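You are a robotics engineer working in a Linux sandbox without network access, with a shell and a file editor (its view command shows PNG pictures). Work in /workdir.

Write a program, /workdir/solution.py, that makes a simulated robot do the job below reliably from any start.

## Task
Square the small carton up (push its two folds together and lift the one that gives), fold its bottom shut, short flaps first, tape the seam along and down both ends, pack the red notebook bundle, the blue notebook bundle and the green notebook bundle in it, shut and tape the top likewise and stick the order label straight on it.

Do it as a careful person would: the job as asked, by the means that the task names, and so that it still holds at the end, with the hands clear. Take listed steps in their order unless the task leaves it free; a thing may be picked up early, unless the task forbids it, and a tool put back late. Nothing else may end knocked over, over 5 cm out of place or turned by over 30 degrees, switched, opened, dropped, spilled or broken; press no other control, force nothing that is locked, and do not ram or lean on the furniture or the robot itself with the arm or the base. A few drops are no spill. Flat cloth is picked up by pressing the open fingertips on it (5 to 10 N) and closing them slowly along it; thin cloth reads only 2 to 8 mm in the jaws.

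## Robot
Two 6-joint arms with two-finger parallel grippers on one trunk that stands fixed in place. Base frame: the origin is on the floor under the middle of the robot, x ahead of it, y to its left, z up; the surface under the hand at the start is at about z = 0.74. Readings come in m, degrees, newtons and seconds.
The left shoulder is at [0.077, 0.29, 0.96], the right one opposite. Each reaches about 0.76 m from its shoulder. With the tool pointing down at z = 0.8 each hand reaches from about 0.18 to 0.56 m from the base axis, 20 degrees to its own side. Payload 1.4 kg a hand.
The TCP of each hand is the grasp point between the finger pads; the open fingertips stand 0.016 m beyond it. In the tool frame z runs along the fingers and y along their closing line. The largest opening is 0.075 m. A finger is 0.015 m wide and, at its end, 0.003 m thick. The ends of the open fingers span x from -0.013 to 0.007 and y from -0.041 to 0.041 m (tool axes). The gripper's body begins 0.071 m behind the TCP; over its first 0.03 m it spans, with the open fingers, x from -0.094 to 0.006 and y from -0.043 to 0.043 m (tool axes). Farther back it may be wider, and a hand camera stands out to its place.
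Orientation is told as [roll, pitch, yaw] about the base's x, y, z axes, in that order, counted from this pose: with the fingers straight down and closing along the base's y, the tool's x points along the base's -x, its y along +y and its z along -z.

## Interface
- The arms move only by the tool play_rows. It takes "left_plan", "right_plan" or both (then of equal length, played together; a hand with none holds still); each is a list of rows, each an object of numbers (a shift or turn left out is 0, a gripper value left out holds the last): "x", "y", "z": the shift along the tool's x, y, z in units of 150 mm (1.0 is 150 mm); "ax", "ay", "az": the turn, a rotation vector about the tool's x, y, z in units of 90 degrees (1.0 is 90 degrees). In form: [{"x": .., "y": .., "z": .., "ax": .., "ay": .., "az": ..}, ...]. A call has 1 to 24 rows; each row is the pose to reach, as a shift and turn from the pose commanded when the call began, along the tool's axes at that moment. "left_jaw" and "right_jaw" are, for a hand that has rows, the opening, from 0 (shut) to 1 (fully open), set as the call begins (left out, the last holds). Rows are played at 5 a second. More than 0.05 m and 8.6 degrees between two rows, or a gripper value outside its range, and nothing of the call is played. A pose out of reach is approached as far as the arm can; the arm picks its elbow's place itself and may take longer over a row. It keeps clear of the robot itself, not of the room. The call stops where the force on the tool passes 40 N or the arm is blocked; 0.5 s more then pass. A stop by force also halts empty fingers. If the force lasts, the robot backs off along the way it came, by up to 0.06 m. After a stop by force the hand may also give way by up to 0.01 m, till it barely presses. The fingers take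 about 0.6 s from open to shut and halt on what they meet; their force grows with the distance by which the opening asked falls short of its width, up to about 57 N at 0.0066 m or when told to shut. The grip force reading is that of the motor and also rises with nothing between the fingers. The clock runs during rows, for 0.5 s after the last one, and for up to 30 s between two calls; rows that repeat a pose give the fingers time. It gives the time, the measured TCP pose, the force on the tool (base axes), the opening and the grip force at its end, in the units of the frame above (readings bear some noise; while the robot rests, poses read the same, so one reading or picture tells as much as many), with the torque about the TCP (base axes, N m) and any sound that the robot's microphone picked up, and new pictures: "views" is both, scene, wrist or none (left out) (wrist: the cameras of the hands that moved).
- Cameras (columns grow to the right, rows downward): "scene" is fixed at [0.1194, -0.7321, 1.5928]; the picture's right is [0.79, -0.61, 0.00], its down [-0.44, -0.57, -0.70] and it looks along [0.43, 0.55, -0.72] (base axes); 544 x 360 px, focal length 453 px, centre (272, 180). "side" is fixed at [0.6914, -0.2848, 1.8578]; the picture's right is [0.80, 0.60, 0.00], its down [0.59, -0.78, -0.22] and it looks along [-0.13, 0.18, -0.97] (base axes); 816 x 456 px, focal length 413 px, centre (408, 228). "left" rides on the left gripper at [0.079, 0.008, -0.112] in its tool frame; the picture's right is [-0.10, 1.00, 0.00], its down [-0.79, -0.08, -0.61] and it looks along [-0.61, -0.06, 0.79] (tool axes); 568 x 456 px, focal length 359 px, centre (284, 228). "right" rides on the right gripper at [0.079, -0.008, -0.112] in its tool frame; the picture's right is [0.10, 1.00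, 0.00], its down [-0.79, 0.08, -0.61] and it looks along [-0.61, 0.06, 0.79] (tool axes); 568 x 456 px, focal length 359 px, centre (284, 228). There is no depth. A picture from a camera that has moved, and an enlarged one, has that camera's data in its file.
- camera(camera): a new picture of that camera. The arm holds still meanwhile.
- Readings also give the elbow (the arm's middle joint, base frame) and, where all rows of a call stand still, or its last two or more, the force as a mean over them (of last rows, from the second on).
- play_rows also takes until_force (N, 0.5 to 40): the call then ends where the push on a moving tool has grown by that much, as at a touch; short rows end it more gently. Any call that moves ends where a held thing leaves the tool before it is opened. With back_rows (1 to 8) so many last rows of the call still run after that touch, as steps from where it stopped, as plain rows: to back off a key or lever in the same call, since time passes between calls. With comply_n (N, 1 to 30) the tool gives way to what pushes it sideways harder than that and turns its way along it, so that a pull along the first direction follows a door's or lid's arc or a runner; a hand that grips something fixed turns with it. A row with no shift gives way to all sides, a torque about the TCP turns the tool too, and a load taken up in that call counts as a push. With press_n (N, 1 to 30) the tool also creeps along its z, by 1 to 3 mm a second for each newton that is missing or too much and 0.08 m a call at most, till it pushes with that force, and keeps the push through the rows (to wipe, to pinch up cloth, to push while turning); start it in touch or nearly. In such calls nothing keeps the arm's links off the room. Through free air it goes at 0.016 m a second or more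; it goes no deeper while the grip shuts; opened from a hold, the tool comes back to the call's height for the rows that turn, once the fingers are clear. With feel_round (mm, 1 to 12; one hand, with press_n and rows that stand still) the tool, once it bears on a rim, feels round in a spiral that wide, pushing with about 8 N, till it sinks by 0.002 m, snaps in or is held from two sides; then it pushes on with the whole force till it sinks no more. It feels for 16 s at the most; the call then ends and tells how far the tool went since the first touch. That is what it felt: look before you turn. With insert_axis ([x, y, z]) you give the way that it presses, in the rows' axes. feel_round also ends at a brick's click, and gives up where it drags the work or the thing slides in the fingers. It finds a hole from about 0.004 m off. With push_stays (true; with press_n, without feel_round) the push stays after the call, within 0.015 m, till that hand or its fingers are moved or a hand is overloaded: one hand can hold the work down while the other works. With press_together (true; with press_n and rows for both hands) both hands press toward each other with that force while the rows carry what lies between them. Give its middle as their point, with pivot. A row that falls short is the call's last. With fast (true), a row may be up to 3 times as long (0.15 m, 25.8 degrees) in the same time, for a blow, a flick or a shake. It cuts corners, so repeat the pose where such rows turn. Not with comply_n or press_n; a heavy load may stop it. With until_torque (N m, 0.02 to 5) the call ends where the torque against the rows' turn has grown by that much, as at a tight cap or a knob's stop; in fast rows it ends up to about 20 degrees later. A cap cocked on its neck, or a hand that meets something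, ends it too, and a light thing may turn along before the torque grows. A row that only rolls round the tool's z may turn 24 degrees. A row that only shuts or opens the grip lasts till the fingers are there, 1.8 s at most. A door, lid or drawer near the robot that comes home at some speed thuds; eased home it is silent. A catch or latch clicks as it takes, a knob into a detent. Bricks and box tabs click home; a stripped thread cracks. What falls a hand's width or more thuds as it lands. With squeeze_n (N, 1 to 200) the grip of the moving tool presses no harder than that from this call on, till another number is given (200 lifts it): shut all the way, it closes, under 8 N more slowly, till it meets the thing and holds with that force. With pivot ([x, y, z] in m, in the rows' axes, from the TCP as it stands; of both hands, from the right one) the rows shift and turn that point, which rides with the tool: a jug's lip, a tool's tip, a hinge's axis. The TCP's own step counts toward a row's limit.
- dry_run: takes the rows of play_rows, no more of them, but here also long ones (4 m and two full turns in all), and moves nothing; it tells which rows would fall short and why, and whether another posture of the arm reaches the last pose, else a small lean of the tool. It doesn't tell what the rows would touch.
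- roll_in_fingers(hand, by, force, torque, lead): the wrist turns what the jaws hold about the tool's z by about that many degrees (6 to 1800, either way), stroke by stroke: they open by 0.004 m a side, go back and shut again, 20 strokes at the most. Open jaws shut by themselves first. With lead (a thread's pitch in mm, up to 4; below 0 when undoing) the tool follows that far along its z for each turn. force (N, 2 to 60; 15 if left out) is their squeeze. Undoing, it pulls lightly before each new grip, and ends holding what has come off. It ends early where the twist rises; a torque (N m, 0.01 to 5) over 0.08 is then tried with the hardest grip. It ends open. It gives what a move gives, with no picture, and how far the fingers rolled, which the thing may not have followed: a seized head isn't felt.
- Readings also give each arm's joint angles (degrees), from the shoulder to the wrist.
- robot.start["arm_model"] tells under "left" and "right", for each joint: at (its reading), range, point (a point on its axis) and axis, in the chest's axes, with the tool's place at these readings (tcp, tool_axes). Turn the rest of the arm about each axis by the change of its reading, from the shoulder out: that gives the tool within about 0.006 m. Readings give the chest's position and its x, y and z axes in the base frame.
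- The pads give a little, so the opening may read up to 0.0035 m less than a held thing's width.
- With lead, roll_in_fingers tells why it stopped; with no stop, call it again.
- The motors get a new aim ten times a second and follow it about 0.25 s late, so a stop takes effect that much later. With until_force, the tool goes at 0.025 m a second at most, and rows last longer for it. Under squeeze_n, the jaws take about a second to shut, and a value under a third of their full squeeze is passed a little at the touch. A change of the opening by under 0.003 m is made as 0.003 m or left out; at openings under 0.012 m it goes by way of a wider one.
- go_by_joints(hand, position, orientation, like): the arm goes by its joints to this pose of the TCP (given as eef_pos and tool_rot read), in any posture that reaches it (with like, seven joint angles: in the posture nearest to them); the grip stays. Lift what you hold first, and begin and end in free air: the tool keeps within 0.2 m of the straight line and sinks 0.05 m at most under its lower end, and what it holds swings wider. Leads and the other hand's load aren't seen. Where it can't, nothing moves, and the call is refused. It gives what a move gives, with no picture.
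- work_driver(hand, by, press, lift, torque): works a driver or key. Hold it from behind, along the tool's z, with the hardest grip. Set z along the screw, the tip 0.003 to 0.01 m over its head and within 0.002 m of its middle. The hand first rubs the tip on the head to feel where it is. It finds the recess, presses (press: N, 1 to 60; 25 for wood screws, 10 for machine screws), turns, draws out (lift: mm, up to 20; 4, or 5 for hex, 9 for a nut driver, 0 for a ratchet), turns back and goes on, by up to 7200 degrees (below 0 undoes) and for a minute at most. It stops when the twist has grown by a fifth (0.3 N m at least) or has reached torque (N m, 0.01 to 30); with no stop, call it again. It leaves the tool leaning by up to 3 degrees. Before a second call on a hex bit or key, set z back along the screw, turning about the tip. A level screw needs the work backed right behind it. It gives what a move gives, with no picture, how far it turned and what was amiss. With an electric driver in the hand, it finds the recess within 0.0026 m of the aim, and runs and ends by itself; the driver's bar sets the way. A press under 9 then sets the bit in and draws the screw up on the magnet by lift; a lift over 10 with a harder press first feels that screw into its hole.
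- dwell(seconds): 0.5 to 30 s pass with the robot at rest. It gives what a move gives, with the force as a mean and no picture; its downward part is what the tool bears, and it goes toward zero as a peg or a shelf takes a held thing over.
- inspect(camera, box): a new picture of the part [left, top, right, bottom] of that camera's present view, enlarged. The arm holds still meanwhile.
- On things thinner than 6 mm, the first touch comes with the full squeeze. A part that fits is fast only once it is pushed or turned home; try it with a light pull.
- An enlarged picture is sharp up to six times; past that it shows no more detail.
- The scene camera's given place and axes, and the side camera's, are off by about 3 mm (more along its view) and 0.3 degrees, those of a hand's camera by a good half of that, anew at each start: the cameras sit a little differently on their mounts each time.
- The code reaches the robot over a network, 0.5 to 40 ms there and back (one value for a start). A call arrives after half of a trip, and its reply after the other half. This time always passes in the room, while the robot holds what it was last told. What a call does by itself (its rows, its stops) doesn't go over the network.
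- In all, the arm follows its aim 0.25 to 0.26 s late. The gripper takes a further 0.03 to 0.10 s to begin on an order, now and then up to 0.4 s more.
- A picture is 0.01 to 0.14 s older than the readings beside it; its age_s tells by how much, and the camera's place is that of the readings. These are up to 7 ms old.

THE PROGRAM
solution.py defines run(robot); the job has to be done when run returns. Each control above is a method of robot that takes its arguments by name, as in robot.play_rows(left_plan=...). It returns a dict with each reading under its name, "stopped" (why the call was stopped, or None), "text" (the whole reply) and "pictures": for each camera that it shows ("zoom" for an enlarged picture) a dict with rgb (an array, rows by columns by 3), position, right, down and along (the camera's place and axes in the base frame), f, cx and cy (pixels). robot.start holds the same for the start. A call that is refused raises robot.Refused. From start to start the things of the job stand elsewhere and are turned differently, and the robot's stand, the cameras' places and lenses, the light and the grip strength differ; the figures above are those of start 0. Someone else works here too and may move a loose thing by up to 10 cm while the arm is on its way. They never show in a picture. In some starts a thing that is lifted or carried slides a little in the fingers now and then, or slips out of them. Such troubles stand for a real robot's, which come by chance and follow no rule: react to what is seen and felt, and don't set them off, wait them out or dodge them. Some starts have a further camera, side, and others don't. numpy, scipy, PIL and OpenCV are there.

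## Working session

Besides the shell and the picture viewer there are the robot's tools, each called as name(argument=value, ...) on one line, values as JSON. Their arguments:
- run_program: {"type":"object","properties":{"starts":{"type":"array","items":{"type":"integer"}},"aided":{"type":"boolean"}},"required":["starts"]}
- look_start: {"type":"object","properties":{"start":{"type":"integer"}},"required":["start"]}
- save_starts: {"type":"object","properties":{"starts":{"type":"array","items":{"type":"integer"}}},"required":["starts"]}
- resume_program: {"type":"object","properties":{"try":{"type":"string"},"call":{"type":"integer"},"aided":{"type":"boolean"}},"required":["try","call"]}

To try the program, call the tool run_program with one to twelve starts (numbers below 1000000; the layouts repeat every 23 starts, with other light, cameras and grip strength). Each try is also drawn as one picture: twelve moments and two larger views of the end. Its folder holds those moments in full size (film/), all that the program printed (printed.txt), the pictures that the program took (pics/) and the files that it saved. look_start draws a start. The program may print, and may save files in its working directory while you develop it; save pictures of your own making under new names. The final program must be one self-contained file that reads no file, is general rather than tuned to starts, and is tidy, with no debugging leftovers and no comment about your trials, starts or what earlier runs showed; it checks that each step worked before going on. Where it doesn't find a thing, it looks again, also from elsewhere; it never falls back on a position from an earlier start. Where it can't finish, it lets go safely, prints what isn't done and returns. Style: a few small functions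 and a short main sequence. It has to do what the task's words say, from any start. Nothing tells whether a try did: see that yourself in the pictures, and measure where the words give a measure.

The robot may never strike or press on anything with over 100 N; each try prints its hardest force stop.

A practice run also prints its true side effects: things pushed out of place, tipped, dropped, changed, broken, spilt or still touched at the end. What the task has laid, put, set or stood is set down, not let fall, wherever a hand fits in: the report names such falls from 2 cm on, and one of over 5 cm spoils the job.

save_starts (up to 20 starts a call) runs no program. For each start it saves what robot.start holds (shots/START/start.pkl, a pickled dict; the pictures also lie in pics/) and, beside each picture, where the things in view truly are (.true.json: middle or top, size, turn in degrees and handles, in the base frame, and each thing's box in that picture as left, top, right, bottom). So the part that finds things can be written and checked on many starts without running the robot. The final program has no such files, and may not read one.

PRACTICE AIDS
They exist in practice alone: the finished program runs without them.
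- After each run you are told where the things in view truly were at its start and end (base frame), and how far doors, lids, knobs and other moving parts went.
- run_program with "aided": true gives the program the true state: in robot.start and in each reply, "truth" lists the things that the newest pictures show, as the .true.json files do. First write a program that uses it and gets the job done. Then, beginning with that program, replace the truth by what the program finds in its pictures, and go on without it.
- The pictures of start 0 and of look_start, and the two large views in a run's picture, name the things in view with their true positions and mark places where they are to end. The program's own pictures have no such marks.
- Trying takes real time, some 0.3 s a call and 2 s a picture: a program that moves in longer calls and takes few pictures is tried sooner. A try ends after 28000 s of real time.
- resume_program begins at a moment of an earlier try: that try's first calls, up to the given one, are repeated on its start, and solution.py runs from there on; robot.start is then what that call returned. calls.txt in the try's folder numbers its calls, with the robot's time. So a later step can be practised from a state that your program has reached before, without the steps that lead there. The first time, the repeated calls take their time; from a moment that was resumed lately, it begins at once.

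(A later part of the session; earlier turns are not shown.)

```bash
cd /workdir && cat src/7_shut.py src/8_tape.py src/9_pack.py
```

```text
# ---------------------------------------------------------------- shutting the flaps

SHORT_HINGE, LONG_HINGE = 0.107, 0.08


def from_end(side, tilt, twist=0):
    """The axes of a hand that reaches in over an end of the carton, with its jaws closing across the seam."""
    return rot(Y, twist) @ axes(-cos(tilt) * Z - side * sin(tilt) * Y, side * Y)


def on_flap(hinge, outward, angle, R, force, reach=0.06):
    """The aim that pushes on the outside of a flap, which is folded in by that angle."""
    face, to_tip = sin(angle) * Z + cos(angle) * outward, cos(angle) * Z - sin(angle) * outward
    return Pose(hinge + reach * to_tip + 0.005 * face, R, -force * face)


def fold_short_flaps(job, lid, fold):
    def folded(angle, force):
        return [lid @ on_flap(side * SHORT_HINGE * Y - 0.004 * Z, side * Y, angle, from_end(side, 45), force)
                for side in SIDE.values()]

    for name, aim in zip(SIDE, folded(-40, 0)):
        job.hands.swing(name, aim.shifted(0.05 * Z), **{name + "_jaw": 0})
    job.hands.both([folded(-20, 0), folded(0, 0)] + [folded(angle, 2) for angle in np.linspace(10, fold, 8)], step=0.01)
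    log('short')
    job.hands.go(*(aim.shifted(0.1 * Z) for aim in folded(80, 0)))


def straddling(lid, twist, opening, inward, beside=0.008, height=0.0, force=0.0, tilt=55):
    """The aims at which each hand has one finger on a short flap and the other behind the back flap."""
    finger = np.array([0.078 - beside, 0, height]) + rot(Y, twist) @ X * opening / 2
    return [lid @ Pose(finger + side * (SHORT_HINGE - inward) * Y, from_end(side, tilt, twist), -force * Z) for side in SIDE.values()]


def trap_short_flaps(job, lid):
    """Holds the short flaps down and tips the back flap over them; the right hand keeps it there."""
    hands = job.hands
    hands.go(*straddling(lid, -25, WIDE, 0.045, 0.03, 0.085, tilt=45), left_jaw=WIDE, right_jaw=WIDE, wait=1)
    hands.both([straddling(lid, -25, WIDE, 0.04, 0.02, 0.05), straddling(lid, -25, WIDE, 0.045, 0.02, -0.003, 4),
                straddling(lid, -35, WIDE, 0.045, 0.014, 0, 6)], step=0.012)
    log('down')
    for twist, opening, inward in ((-40, 0.05, 0.04), (-50, 0.03, 0.035), (-55, 0.01, 0.03)):
        hands.go(*straddling(lid, twist, opening, inward, force=7), step=0.005, left_jaw=opening, right_jaw=opening, wait=1)
        log('trap')
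    hands.go(left=straddling(lid, -50, 0.03, 0.03, force=2)[0], left_jaw=0.03, wait=1)
    hands.go(left=straddling(lid, -45, 0.03, -0.04)[0], step=0.015)
    log('out')


def fold_long_flaps(job, lid):
    """While the right hand holds the back flap, the left one presses the front flap down; then the back flap follows."""
    hands = job.hands

    def pinch(twist, opening, inward, force):
        return straddling(lid, twist, opening, inward, height=0.003, force=force, tilt=78)[1]

    def front(x, z, ahead=0.0, down=0.0, y=-0.01):
        return (lid @ Pose(np.array([x, y, z]), from_end(1, 30, -35), ahead * X - down * Z),
                pinch(-55, 0.004, 0.02, 0).pushing(-ahead * lid.R[:, 0]))

    def back(angle, force=0.0, y=-0.04):
        return lid @ on_flap(LONG_HINGE * X + y * Y, X, angle, from_end(-1, 52), force, 0.068)

    hands.go(right=pinch(-55, 0.01, 0.02, 4))
    hands.go(right=pinch(-55, 0.004, 0.02, 4), right_jaw=0, wait=1)
    log('pinch', hands.right.width)
    hands.go(left=[front(-0.04, 0.065, y=0.16)[0], front(-0.11, 0.065, y=0.15)[0], front(-0.11, 0.065)[0]], left_jaw=0)
    hands.both([front(-0.07, 0.067, 2), front(-0.035, 0.065, 3, 2), front(-0.005, 0.048, 2.5, 3),
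                front(-0.008, 0.025, 1, 4, 0.01), front(-0.025, 0, 0, 10, 0.03)], step=0.01)
    log('front')
    hands.go(right=pinch(-50, 0.03, 0.02, 2), right_jaw=0.03, wait=1)
    hands.go(right=pinch(-45, 0.03, -0.04, 0), step=0.015)
    log('out')
    hands.go(right=[back(0, y=-0.14), back(0)], right_jaw=0)
    hands.go(right=[back(angle, 4) for angle in (20, 35, 50, 65, 78)] + [back(90, 8)], step=0.008, wait=15)
    log('shut')
    hands.both([(front(-0.03, 0.04, y=0.03)[0], back(65)), (front(-0.06, 0.07, y=0.03)[0], back(30))])
    hands.go(hands.left.aim.shifted(0.06 * Z), hands.right.aim.shifted(0.06 * Z))


def shut_flaps(job):
    """Folds the upper flaps, the short ones first. The long ones spring half way back till they are taped."""
    fold_short_flaps(job, job.lid, 115 if job.bundles else 96)
    trap_short_flaps(job, job.lid)
    fold_long_flaps(job, job.lid)
    expect_carton(job, job.carton, job.stance._replace(upper=SPRUNG))


# ---------------------------------------------------------------- taping

ROLLER = 0.0125
END = HALF_LENGTH + ROLLER
TAPING_GRIP = gun_grip(0.19, 20, 180)


def taping_place(job):
    """Where the right hand can roll the gun along the whole seam, clear of the label feeder."""
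    place = work_place(job, 0.46, -0.12, 45)
    return place.shifted(1.4 * min(0, place.local(job.label.at(FEEDER))[:, 0].min() - 0.1) * Y)


def rolling(lid, along, height, lean, ahead=0.0, down=0.0):
    """The aim that has the gun's roller in line with the seam and its handle leaning ahead."""
    gun = axes(-X, -cos(lean) * Z - sin(lean) * Y)
    return lid @ Pose(np.array([0, along, height]), gun @ TAPING_GRIP.R, ahead * Y - down * Z)


def beside_carton(lid):
    return rolling(lid, -0.15, 0.04, 0).shifted([-0.03, -0.1, 0])


def astride_seam(lid, down, height=0.006):
    """The aim at which the left hand has one finger on each long flap."""
    return lid @ Pose(np.array([0, 0.03, height]), from_end(1, 32), -down * Z)


def beside_seam(lid, down, height=0.004):
    return lid @ Pose(np.array([0.06, 0.05, height]), pointing(-45, -30, -77), -down * Z)


def bring_gun(job, lid):
    hands = job.hands
    take_gun(job, TAPING_GRIP)
    hands.go(right=hands.right.aim.shifted(0.15 * Z))
    hands.right.carry(FINGERTIP + TAPING_GRIP.local(GUN_ROLLER), 4.0, FINGERTIP + TAPING_GRIP.local(GUN_MIDDLE))
    hands.swing("right", beside_carton(lid))


def tape_first_end(job, lid):
    """Holds the flaps down and rolls tape up the far end and onto the seam. Tells where the lid then is."""
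    hands = job.hands
    hands.swing("left", astride_seam(lid, 0, 0.085), left_jaw=0.066)
    hands.settle("left")
    hands.go(left=[astride_seam(lid, 0, 0.045), astride_seam(lid, 5, 0.015), astride_seam(lid, 17)], step=0.01)
    hands.go(right=rolling(lid, -END - 0.02, -0.058, 2))
    hands.settle("right")
    for height in (-0.058, -0.035, -0.012):
        hands.go(right=rolling(lid, -END, height, 2, 5), step=0.008)
        gunrep('wall', lid)
        lid = lid @ Pose(max(0, lid.local(hands.right.now.p)[1] + END) * Y)
    hands.go(right=[rolling(lid, -END, -0.008, 2), rolling(lid, -END, 0.022, 5), rolling(lid, -0.105, 0.022, 8),
                    rolling(lid, -0.1, ROLLER, 8, 0, 6), rolling(lid, -0.055, ROLLER, 2, 0, 6)], step=0.008)
    gunrep('top', lid)
    return lid


def tape_seam_and_second_end(job, lid):
    """Steadies the carton beside the seam, rolls on along it and down the near end, and cuts the tape."""
    hands = job.hands
    hands.go(left=[astride_seam(lid, 0), astride_seam(lid, 0, 0.03)])
    hands.go(left=beside_seam(lid, 0, 0.03), left_jaw=0)
    hands.go(left=[beside_seam(lid, 0), beside_seam(lid, 16)], step=0.01)
    hands.go(right=[rolling(lid, 0.04, ROLLER, 15, 0, 6), rolling(lid, 0.095, ROLLER, 44, 0, 5)], step=0.012)
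    gunrep('far', lid)
    hands.go(right=[rolling(lid, 0.105, ROLLER, 46), rolling(lid, END + 0.008, 0.012, 48), rolling(lid, END + 0.006, -0.022, 46)], step=0.006)
    gunrep('edge', lid)
    for height in (-0.022, -0.04, -0.058):
        hands.go(right=rolling(lid, END, height, 44, -5), step=0.008)
        gunrep('wall', lid)
        lid = lid @ Pose(min(0, lid.local(hands.right.now.p)[1] - END) * Y)
    aside = lid @ Pose(0.03 * X)
    hands.go(right=[rolling(lid, END, -0.058, 44), rolling(lid, END + 0.02, -0.07, 32), rolling(aside, END + 0.09, -0.07, 15)], step=0.01)
    gunrep('cut', lid)
    hands.go(right=[rolling(lid, END + 0.05, 0.04, 15), rolling(lid, 0.05, 0.06, 10), beside_carton(lid)])
    hands.go(left=[beside_seam(lid, 0), beside_seam(lid, 0, 0.08)])


def lay_gun_down(job):
    hands, aim = job.hands, job.gun @ TAPING_GRIP
    hands.right.carry(FINGERTIP, hands.right.weight, hands.right.weight_at)
    hands.swing("right", aim.shifted(0.18 * Z))
    set_down(job, "right", aim, WIDE)


def tape_seen(job):
    """Whether the last views show a band of stronger colour along the seam and down both ends."""
    line = [(0, y, 0.003) for y in (-0.09, -0.03, 0.03, 0.09)] + [(0, side * HALF_LENGTH, -0.025) for side in (-1, 1)]
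    points = job.lid.at(np.array(line)[:, None] + np.outer((-0.055, -0.008, 0.008, 0.055), X))
    strengths = np.array([view.sample(abs(view.tint), points) for view in job.views])
    log('tape', np.fmax.reduce(strengths[..., 1:3].min(2) - strengths[..., ::3].mean(2)), job.hands.heard)
    return np.all(np.fmax.reduce(strengths[..., 1:3].min(2) - strengths[..., ::3].mean(2)) > 0.08)


def tape(job, afterward):
    """Tapes the upper seam, and turns the carton to where it is needed afterward."""
    for _ in range(2):
        turn_carton(job, taping_place(job))
        mark('turned%d' % job.stance.lower)
        lid = job.lid.shifted(0.002 * Z)
        bring_gun(job, lid)
        tape_seam_and_second_end(job, tape_first_end(job, lid))
        lay_gun_down(job)
        expect_carton(job, job.carton, job.stance._replace(upper=SHUT), job.stance)
        turn_carton(job, afterward)
        if job.stance.upper == SHUT and tape_seen(job):
            return
    raise Failed("the tape does not hold")


def tape_bottom(job):
    tape(job, work_place(job, 0.37, -0.16))


def tape_top(job):
    tape(job, labelling_place(job))


# ---------------------------------------------------------------- packing

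def stand_upright(job):
    """Tips the carton toward the robot, twice."""
    tip_over(job, Stance(SHUT, 0, lying=True), work_place(job, 0.44, -0.2), (-HALF_WIDTH, HALF_HEIGHT + FLAP), (0.126, 0, 0.144), (0, -55))
    tip_over(job, Stance(OPEN, 90), work_place(job, 0.40, -0.16), (-HALF_HEIGHT, HALF_WIDTH), (0.093, 0, 0.097), (0, -55))
    carry_by_flaps(job, work_place(job, 0.37, -0.035))


def pack_bundles(job):
    rest(job, "right")
    for colour, slot in zip(BUNDLE_COLOURS, (-0.052, 0.002, 0.056)):
        pack(job, colour, slot)
    expect_carton(job, job.carton)


def pack(job, colour, slot):
    """Stands a bundle across the carton, that far from its middle."""
    hands = job.hands

    def inside(along, lift):
        return bundle_grip(job.carton @ Pose(np.array([0, along, BUNDLE_HEIGHT + 0.008 + lift])))

    take_bundle(job, colour)
    hands.go(left=hands.left.aim.shifted(0.22 * Z))
    hands.swing("left", inside(0.03, 0.215))
    hands.settle("left")
    log('over')
    hands.go(left=[inside(0.03, 0.14), inside(slot, 0.11)], step=0.015)
    hands.settle("left")
    set_down(job, "left", inside(slot, 0), 0.052)
    log('in')
    hands.go(left=inside(0.03, 0.17))
    del job.bundles[colour]


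# ---------------------------------------------------------------- labelling

def labelling_place(job):
    """Where the carton is clear of the hand that takes the label."""
    return work_place(job, 0.41, min(-0.25, job.label.at([-0.16, -0.1, 0])[1] - 0.18), 10)


def label_grip(label, tilt=22):
    """The aim that has the label's near end between an upper and a lower finger."""
    return label @ Pose(-0.04 * X, axes(cos(tilt) * X - sin(tilt) * Z, Y))


def take_label(job):
    hands = job.hands
    label = find_label(job, job.label.p)
    aim, back = label_grip(label), -label.R[:, 0]
    hands.swing("left", aim.shifted(0.05 * back + 0.1 * Z), left_jaw=0.035)
    for away in (0.04, 0):
        hands.go(left=aim.shifted(away * back), step=0.015)
        hands.settle("left")
    hands.grip("left", 0)
    hands.go(left=aim.shifted(0.02 * back + 0.03 * Z), step=0.006)
    hands.go(left=aim.shifted(0.04 * back + 0.16 * Z), step=0.012)


def on_label(spot, along, force=0.0, height=0.004):
    return spot @ Pose(np.array([along, 0, height]), rot(Z, 90) @ from_end(-1, 25), -force * Z)


def dabs(spot, places):
    return [on_label(spot, along, force, height) for along in places
            for force, height in ((0, 0.015), (0, 0.002), (7, 0.002), (7, 0.002), (0, 0.004), (0, 0.015))]


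def stick_label(job, spot):
    """Lays the label on from its free end, holds it down with the right hand, lets go of it and presses it on."""
    hands = job.hands

    def laid(angle):
        return label_grip(spot @ Pose(0.097 * np.array([1 - cos(angle), 0, sin(angle)])))

    hands.swing("left", laid(38).shifted(0.05 * Z))
    hands.go(left=laid(38).shifted(0.015 * Z))
    hands.settle("left")
    job.eyes.look("right", spot.at([0.2, -0.08, 0.24]), spot.p)
    log('hung', tr('order label'))
    hands.go(left=[laid(angle) for angle in (38, 28, 18, 7)], step=0.005)
    hands.swing("right", on_label(spot, 0.045, 0, 0.06), right_jaw=0.04)
    hands.go(right=dabs(spot, (0.045, 0.028))[:-2], step=0.008)
    hands.grip("left", 0.012)
    hands.go(left=laid(7).shifted(spot.R @ [-0.05, 0, 0.005]), step=0.004)
    hands.go(left=laid(7).shifted(spot.R @ [-0.14, 0, 0.08]))
    hands.go(right=[on_label(spot, 0.028, 0, 0.015)] + dabs(spot, (0.014, 0, -0.014, -0.028, -0.04, -0.052, 0.038, 0.052)), step=0.008)
    hands.go(right=on_label(spot, 0.06, 0, 0.08))
    log('rubbed', tr('order label'))


def label_carton(job):
    rest(job, "right")
    take_label(job)
    stick_label(job, job.lid @ Pose(np.array([0.034, 0, 0.003]), rot(Z, -90)))


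# ---------------------------------------------------------------- the job

def put_gun_back(job):
    rest(job, "left")
    move_gun(job, job.gun_home)
    rest(job, "right")


STEPS = (survey, make_room, square_up, stand_upside_down, shut_flaps, tape_bottom, stand_upright, pack_bundles,
         shut_flaps, tape_top, label_carton, put_gun_back)
```

```bash
cd /workdir && cat dev/harness.py dev/b.py dev/mk.py dev/ed.py dev/lib.py dev/stubs.py dev/all.sh last.sh
```

```text
# ======== dev harness ========
import pickle, glob, os, sys, traceback
np.set_printoptions(precision=3, suppress=True, linewidth=170)
class Tap:
    """passes calls on, keeps the last reply and the truth"""
    def __init__(s, robot): s.r = robot; s.start = robot.start; s.Refused = robot.Refused; s.last = robot.start; s.truth = {}; s.eat(robot.start)
    def eat(s, r):
        s.last = r; s.fresh = r.get('truth') or []; s.time = r.get('time', vars(s).get('time', 0))
        for t in s.fresh: s.truth[t['name']] = t
        if 'time' in r: vars(s).setdefault('hist', []).append((s.time, [f.name for f in traceback.extract_stack() if 'solution' in f.filename][2:-2], s.fresh, {k: v for k, v in r.items() if k.startswith(('left_', 'right_', 'heard'))}))
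        for k in r:
            if 'reach' in k or 'leant' in k or (k == 'heard' and set(str(r[k])) - set('rip, ')) or 'stopped in' in k: print('  NOTE %.0f' % s.time, k, str(r[k])[:110])
    def __getattr__(s, k):
        def call(**kw): r = getattr(s.r, k)(**kw); s.eat(r); return r
        return call
    def __reduce__(s): return (str, ('robot',))
def hinges(T): return ' '.join(''.join(w[0] if w != 'back' else 'k' for w in t['name'].split()[2:]) + '=%d' % t['now'] for t in sorted(T, key=lambda t: t['name']) if 'now' in t and abs(t['now']) > 2.9 and 'right wall' not in t['name'] and 'back wall' not in t['name'])
def tr(name): return TAP.truth.get(name)
def true_carton():
    T = {t['name']: t for t in TAP.fresh}
    for a, b in (('small carton left wall', 'small carton right wall'), ('small carton', 'small carton back wall')):
        if a in T and b in T: return (np.array(T[a]['centre']) + T[b]['centre']) / 2
def now(tag='', hands=''):
    t = next((t for t in TAP.fresh if t['name'] == 'small carton'), None)
    print(tag, hinges(TAP.fresh), true_carton(), t and (t['yaw'] + 90, t['tilt']), *['%s %s e%s F%s' % (h[0], JOB.hands[h].now.p, ((JOB.hands[h].now.p - JOB.hands[h].aim.p) * 1e3).round(), JOB.hands[h].force.round()) for h in SIDE if h[0] in hands])
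def snap(P, rad=.2, cam='side'):
    v = JOB.eyes.view(cam, JOB.eyes.fixed[cam]); m, k = v.pixels(np.array(P)), v.f * rad / norm(P - v.pose.p)
    TAP.inspect(camera=cam, box=np.clip([m - k, m + k], 0, v.light.shape[::-1]).astype(int).ravel().tolist())
def run(robot):
    global TAP, JOB
    TAP = Tap(robot)
    if RESUME:
        JOB = loadjob(RESUME); JOB.hands.robot = JOB.eyes.robot = TAP
    else: JOB = Job(TAP)
    out = sys.stdout; real = type(robot).__name__ != 'Fake'
    if real: sys.stdout = open('log.txt', 'w', buffering=1)
    try: body(JOB)
    except Exception as e:
        for f in {out, sys.stdout}: print('FAILED', repr(e), [f.name for f in traceback.extract_tb(e.__traceback__)][2:], traceback.extract_tb(e.__traceback__)[-1].lineno, file=f)
    mark('end'); sys.stdout = out
    if real: pickle.dump(TAP.hist, open('hist.pkl', 'wb'))
def steps(job, first=0, last=99):
    for k, step in list(enumerate(STEPS))[first:last + 1]: print('==', k, step.__name__, '%.0f' % TAP.time); mark(str(k)); step(job)
def freeze(o):
    if isinstance(o, (Pose, Stance)): return {'__c': type(o).__name__, 'v': tuple(o)}
    if isinstance(o, (Tap, View)): return None
    if type(o).__name__ in ('Job', 'Hands', 'Eyes', 'Arm', 'View'): return {'__c': type(o).__name__, 'v': {k: freeze(v) for k, v in vars(o).items() if not (k == 'hands' and type(o).__name__ == 'Eyes')}}
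    if isinstance(o, dict): return {k: freeze(v) for k, v in o.items()}
    return type(o)(map(freeze, o)) if type(o) in (list, tuple) else o
def thaw(o):
    if isinstance(o, dict) and '__c' in o:
        if o['__c'] in ('Pose', 'Stance'): return globals()[o['__c']](*o['v'])
        x = object.__new__(globals()[o['__c']]); vars(x).update(thaw(o['v'])); return x
    if isinstance(o, dict): return {k: thaw(v) for k, v in o.items()}
    return type(o)(map(thaw, o)) if type(o) in (list, tuple) else o
def mark(name):
    thaw(pickle.loads(pickle.dumps(freeze(JOB))))
    if type(TAP.r).__name__ != 'Fake': pickle.dump((TAP.time, freeze(JOB)), open('state_%s.pkl' % name, 'wb'))
def loadjob(f):
    job = thaw(pickle.load(open(f, 'rb'))[1]); job.eyes.hands = job.hands; return job
# --
def log(*a): now(' '.join('%.4g' % x if isinstance(x, float) else str(x) for x in a), os.environ.get('HANDS', 'lr'))
def spy(name, tell):
    f = globals()[name]
    def g(*a, **k): r = f(*a, **k); print(' ', name, '%.0fs' % TAP.time, *tell(r, *a)); return r
    globals()[name] = g
Arm.adrift = False
def pp(P): return '(%.3f %.3f %.1f)' % (*P.p[:2], P.yaw)
spy('seek', lambda r, *a: (a[5], pp(r)))
spy('fit_carton', lambda r, *a: (r[0], '%.2f' % r[1]))
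spy('fit_flat', lambda r, *a: r)
spy('calibrate', lambda r, *a: r)
spy('find_carton', lambda r, *a: (pp(JOB.carton), 'skew %.1f' % JOB.skew, r, 'true', true_carton(), [t['yaw'] + 90 for t in TAP.fresh if t['name'] == 'small carton'], hinges(TAP.fresh)))
def obstacles(job): return {k: v for k, v in dict(feeder=(job.label, FEEDER), gun=(job.gun, GUN_ROLL), **{c: (p, BUNDLE) for c, p in job.bundles.items()}).items() if v[0] is not None}
def true_gun(G):
    t = tr('red tape gun')
    def mk(x): return Pose(G.p + x[:3], rot(x[3:], 57.3) @ G.R)
    def res(x):
        P = mk(x); a = P.R[:, 0]
        return np.r_[(P.at([-.137, .06, 0]) - t['centre']) * 1e3, (P.at([-.23, .0435, 0]) - t['handles'][0]) * 1e3, np.degrees(np.arccos(P.R[2, 2])) - t['tilt'], 57 * (a[1] * cos(t['yaw']) - a[0] * sin(t['yaw'])), x[3:] * 30]
    return mk(least_squares(res, np.zeros(6)).x)
def gunrep(tag, lid, pic=False):
    arm = JOB.hands.right; G = arm.now._replace(R=arm.now.R @ gun_grip(.19, 20, 180).R.T)
    if pic: snap(G.p, .12, pic)
    T = true_gun(G @ Pose(-GUN_ROLLER)) @ Pose(GUN_ROLLER) if any(t['name'] == 'red tape gun' for t in TAP.fresh) else G; c = true_carton()
    print(tag, 'aim', (lid.local(arm.aim.p) * 1e3).round(), 'read', (lid.local(G.p) * 1e3).round(), 'true', (lid.local(T.p) * 1e3).round(), 'n', (T.R[:, 2] @ lid.R).round(2), 'lean %.0f' % np.degrees(np.arctan2(T.R[2, 1], -T.R[2, 0])), 'c', c is not None and (lid.local(c) * 1e3).round(), hinges(TAP.fresh), JOB.hands.heard); JOB.hands.heard = ''
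"""b.py [run mark] < body : writes the dev solution.py and runs the kinematic stand-in (env START, V, NOFAKE)"""
import sys,glob,pickle,os,subprocess
res=None; st=os.environ.get('START','2')
if len(sys.argv)>1:
    d=glob.glob('/workdir/runs/'+sys.argv[1]+('*' if '_' not in sys.argv[1] else ''))[0]; st=d.split('start')[1]; res=d+'/state_%s.pkl'%(sys.argv[2] if len(sys.argv)>2 else 'end')
    t=pickle.load(open(res,'rb'))[0]; L=[l.split() for l in open(d+'/calls.txt') if l[0].isdigit()]
    print('resume',os.path.basename(d),[l[0] for l in L if float(l[1])<=t+.15][-1])
src=''.join(open(f).read() for f in sorted(glob.glob('/workdir/src/*.py')))
open('/workdir/solution.py','w').write(src+open('/workdir/dev/harness.py').read()+'RESUME = %r\n'%res+sys.stdin.read())
if not os.environ.get('NOFAKE'): subprocess.run(['python3','/workdir/dev/fake2.py',str(int(st)%23)])
"""mk.py [try call] < body : writes solution.py, runs the kinematic check"""
import sys,glob,pickle,os,subprocess
def entries(d):
    f=open(glob.glob(d+'/**/log.pkl',recursive=True)[0],'rb')
    while True:
        try: yield pickle.load(f)
        except EOFError: return
if __name__=='__main__':
    head=''; env=dict(os.environ); st=os.environ.get('START','2')
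    if len(sys.argv)>1:
        d=glob.glob('/workdir/runs/'+sys.argv[1]+'*')[0]; st=d.split('start')[1]
        L=[l.split() for l in open(d+'/calls.txt') if l[0].isdigit()]
        n=sys.argv[2] if len(sys.argv)>2 else L[-1][0]; t=float(next(l[1] for l in L if l[0]==n))
        r,cmd=[e for e in entries(d) if e[0]['time']<=t+.06][-1]
        pickle.dump((r,cmd),open('/tmp/from.pkl','wb')); env['FROM']='1'
        head='RESUME = %r\n'%{h:(p.tolist(),R.tolist()) for h,(p,R) in cmd.items()}; print('resume',os.path.basename(d),n,t,r['time'])
    open('/workdir/solution.py','w').write(head+open('/workdir/dev/base.py').read()+sys.stdin.read())
    subprocess.run(['python3','/workdir/dev/fake.py',str(int(st)%23)]+(['v'] if os.environ.get('V') else []),env=env)
def sub(f,a,b):
    import glob; f=glob.glob('/workdir/src/%s_*.py'%f)[0] if str(f).isdigit() else '/workdir/'+f
    s=open(f).read(); assert s.count(a)==1,(f,a,s.count(a)); open(f,'w').write(s.replace(a,b))
def put(text):
    """replaces top-level functions/classes of the same name"""
    import glob,re
    for blk in re.split(r'\n\n\n(?=def |class )',text.strip('\n')):
        name=re.match(r'(?:def|class) (\w+)',blk).group(1); hit=0
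        for f in glob.glob('/workdir/src/*.py'):
            s=open(f).read(); m=re.search(r'^(?:def|class) %s\b.*?(?=\n\n\n|\n?\Z)'%name,s,re.S|re.M)
            if m: open(f,'w').write(s[:m.start()]+blk+s[m.end():]); hit=1; last=(f,blk)
        if not hit:
            s=open(last[0]).read(); open(last[0],'w').write(s.replace(last[1],last[1]+'\n\n\n'+blk)); last=(last[0],blk)
def drop(*names):
    import glob,re
    for f in glob.glob('/workdir/src/*.py'):
        s=open(f).read()
        for name in names: s=re.sub(r'\n\n\n(?:def|class) %s\b.*?(?=\n\n\n|\n?\Z)'%name,'',s,flags=re.S)
        open(f,'w').write(s)
"""offline: the concatenated source as a namespace"""
import glob,pickle,json,os,sys
os.environ['OMP_NUM_THREADS']='1'
SRC=''.join(open(f).read() for f in sorted(glob.glob('/workdir/src/*.py')))
open('/tmp/src_all.py','w').write(SRC); exec(compile(SRC,'/tmp/src_all.py','exec'))
from PIL import Image
np.set_printoptions(precision=3,suppress=True,linewidth=170)
def start(i): return pickle.load(open(f'/workdir/shots/{i}/start.pkl','rb'))
def thing(T,name): return next((t for t in T if t['name']==name),None)
def truths(n):
    T={}
    for m in (n%23,n%23+23,n%23+46):
        for f in glob.glob(f'/workdir/shots/{m}/pics/*.true.json'):
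            for t in json.load(open(f))['things']: T[(t['name'],str(np.round(t.get('centre',[0]),2)))]=t
    return list(T.values())
def show(ims,cols=3,out='/tmp/m.png'):
    h=max(i.shape[0] for i in ims); w=max(i.shape[1] for i in ims); cols=min(cols,len(ims))
    m=np.zeros((h*((len(ims)+cols-1)//cols),w*cols,3),np.uint8)
    for k,i in enumerate(ims): m[k//cols*h:k//cols*h+i.shape[0],k%cols*w:k%cols*w+i.shape[1]]=i if i.ndim==3 else i[...,None]
    Image.fromarray(m).save(out)
class Still:
    def __init__(s,st): s.start=st
exec('class Tap:pass\ndef freeze'+open('/workdir/dev/harness.py').read().split('def freeze')[1].split('# --')[0])
def calibrate(eyes, views, flat): return flat, 0
def circle_views(job, name, target): return []
GUNS={14:(.863,-.605,16),18:(.663,-.456,10),21:(.584,-.587,-7),22:(.713,-.666,21),2:(.615,-.603,10),5:(.628,-.72,-6),9:(.627,-.696,-6)}
def fit_flat(views):
    if JOB.flat: return np.r_[JOB.flat.p[:2],JOB.flat.yaw],1
    T=TAP.start['truth']; t=next(t for t in T if t['name']=='small carton left wall'); b=next(t for t in T if t['name']=='small carton back wall'); u=unit(np.subtract(t['centre'],b['centre']))
    return np.r_[(t['centre']-.11*u)[:2],heading(u)-90],1
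def fit_gun(view):
    t=tr('red tape gun')
    if JOB.gun is not None: return np.r_[JOB.gun.p[:2],JOB.gun.yaw],1
    return np.array(GUNS.get(TAP.r.n) or (np.r_[(t['handles'][0]-rot(Z,t['yaw'])@[-.23,.0435,0])[:2],t['yaw']] if t else GUNS[2])),1
def fit_label(view): t=tr('order label'); return np.r_[t['centre'][:2],t['yaw']+90],1
def fit_bundle(view,c):
    if c in JOB.bundles: return np.r_[JOB.bundles[c].p[:2],JOB.bundles[c].yaw],1
    B=[t for t in TAP.start['truth'] if t['name']=='notebook bundle']+[dict(centre=[.35,.33],yaw=90),dict(centre=[.5,.33],yaw=90)]; t=B[list(BUNDLE_COLOURS).index(c)]; return np.r_[t['centre'][:2],t['yaw']+90],1
def table_edge(views,n,*a): return {14:(.385,.39),22:(.288,.286),9:(.234,.29)}.get(TAP.r.n,(.235,.34))[int(n[1])]
def find_carton(job,guess,*stances):
    job.stance=upper,lower,lying=(stances or [job.stance])[0]
    globals()['SHAPE']=block((-.136,.136),(-.114,.114),(0,.168)) if lying else block((-.084,.084),(-.114,.114),(0,.112+.08*cos(lower)+.08*cos(min(upper))))
    job.carton=on_table(*guess.p[:2],guess.yaw)
    carton_views(job,guess.p+.09*Z); job.skew=0; return 1
def tape_seen(job): return True
Eyes.take=lambda s,n:None
Eyes.enlarged=lambda s,*a:[]
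Hands.grip0=Hands.grip
def grip(s,name,w,**k): return s.grip0(name,w or (.0435 if name=='left' else .021),**k) if 'pick' in [f.name for f in traceback.extract_stack()] else s.grip0(name,w,**k)
Hands.grip=grip
GUNB = np.array([(0, 0, n, .014) for n in (-.016, .016)] + [(-.03, .018, 0, .028), (-.103, .063, 0, .056)] + [(a, .0435, 0, .018) for a in (-.17, -.2, -.23, -.255, -.278)])
#!/bin/bash
# fake check on all layouts, only the lines that differ
cd /workdir; python3 dev/fake2.py $(seq 0 11) > /tmp/fa.txt & python3 dev/fake2.py $(seq 12 22) > /tmp/fb.txt; wait
cat /tmp/fa.txt /tmp/fb.txt | awk '/^fake/{n=$2; if(NF>3)print; next}{k=$1" "$2" "$3; if($1=="arms"||$1=="shelf"){k=$1" "$2;v=$3}else v=$4; if($1=="CRASH")print; else a[k]=a[k]" "n":"int(v)}END{for(k in a)print k, substr(a[k],1,110)}' | cut -c1-230
#!/bin/bash
# montage of the last N pictures of the last run: last.sh cols width N [pattern]
d=$(ls -d runs/* | sort -V | tail -1); python3 mont.py 2>/dev/null /tmp/m.png ${1:-3} ${2:-544} $(ls $d/pics/*.png | sort -V | grep -v '/000_' | grep -E "${4:-zoom}" | tail -${3:-3})
```

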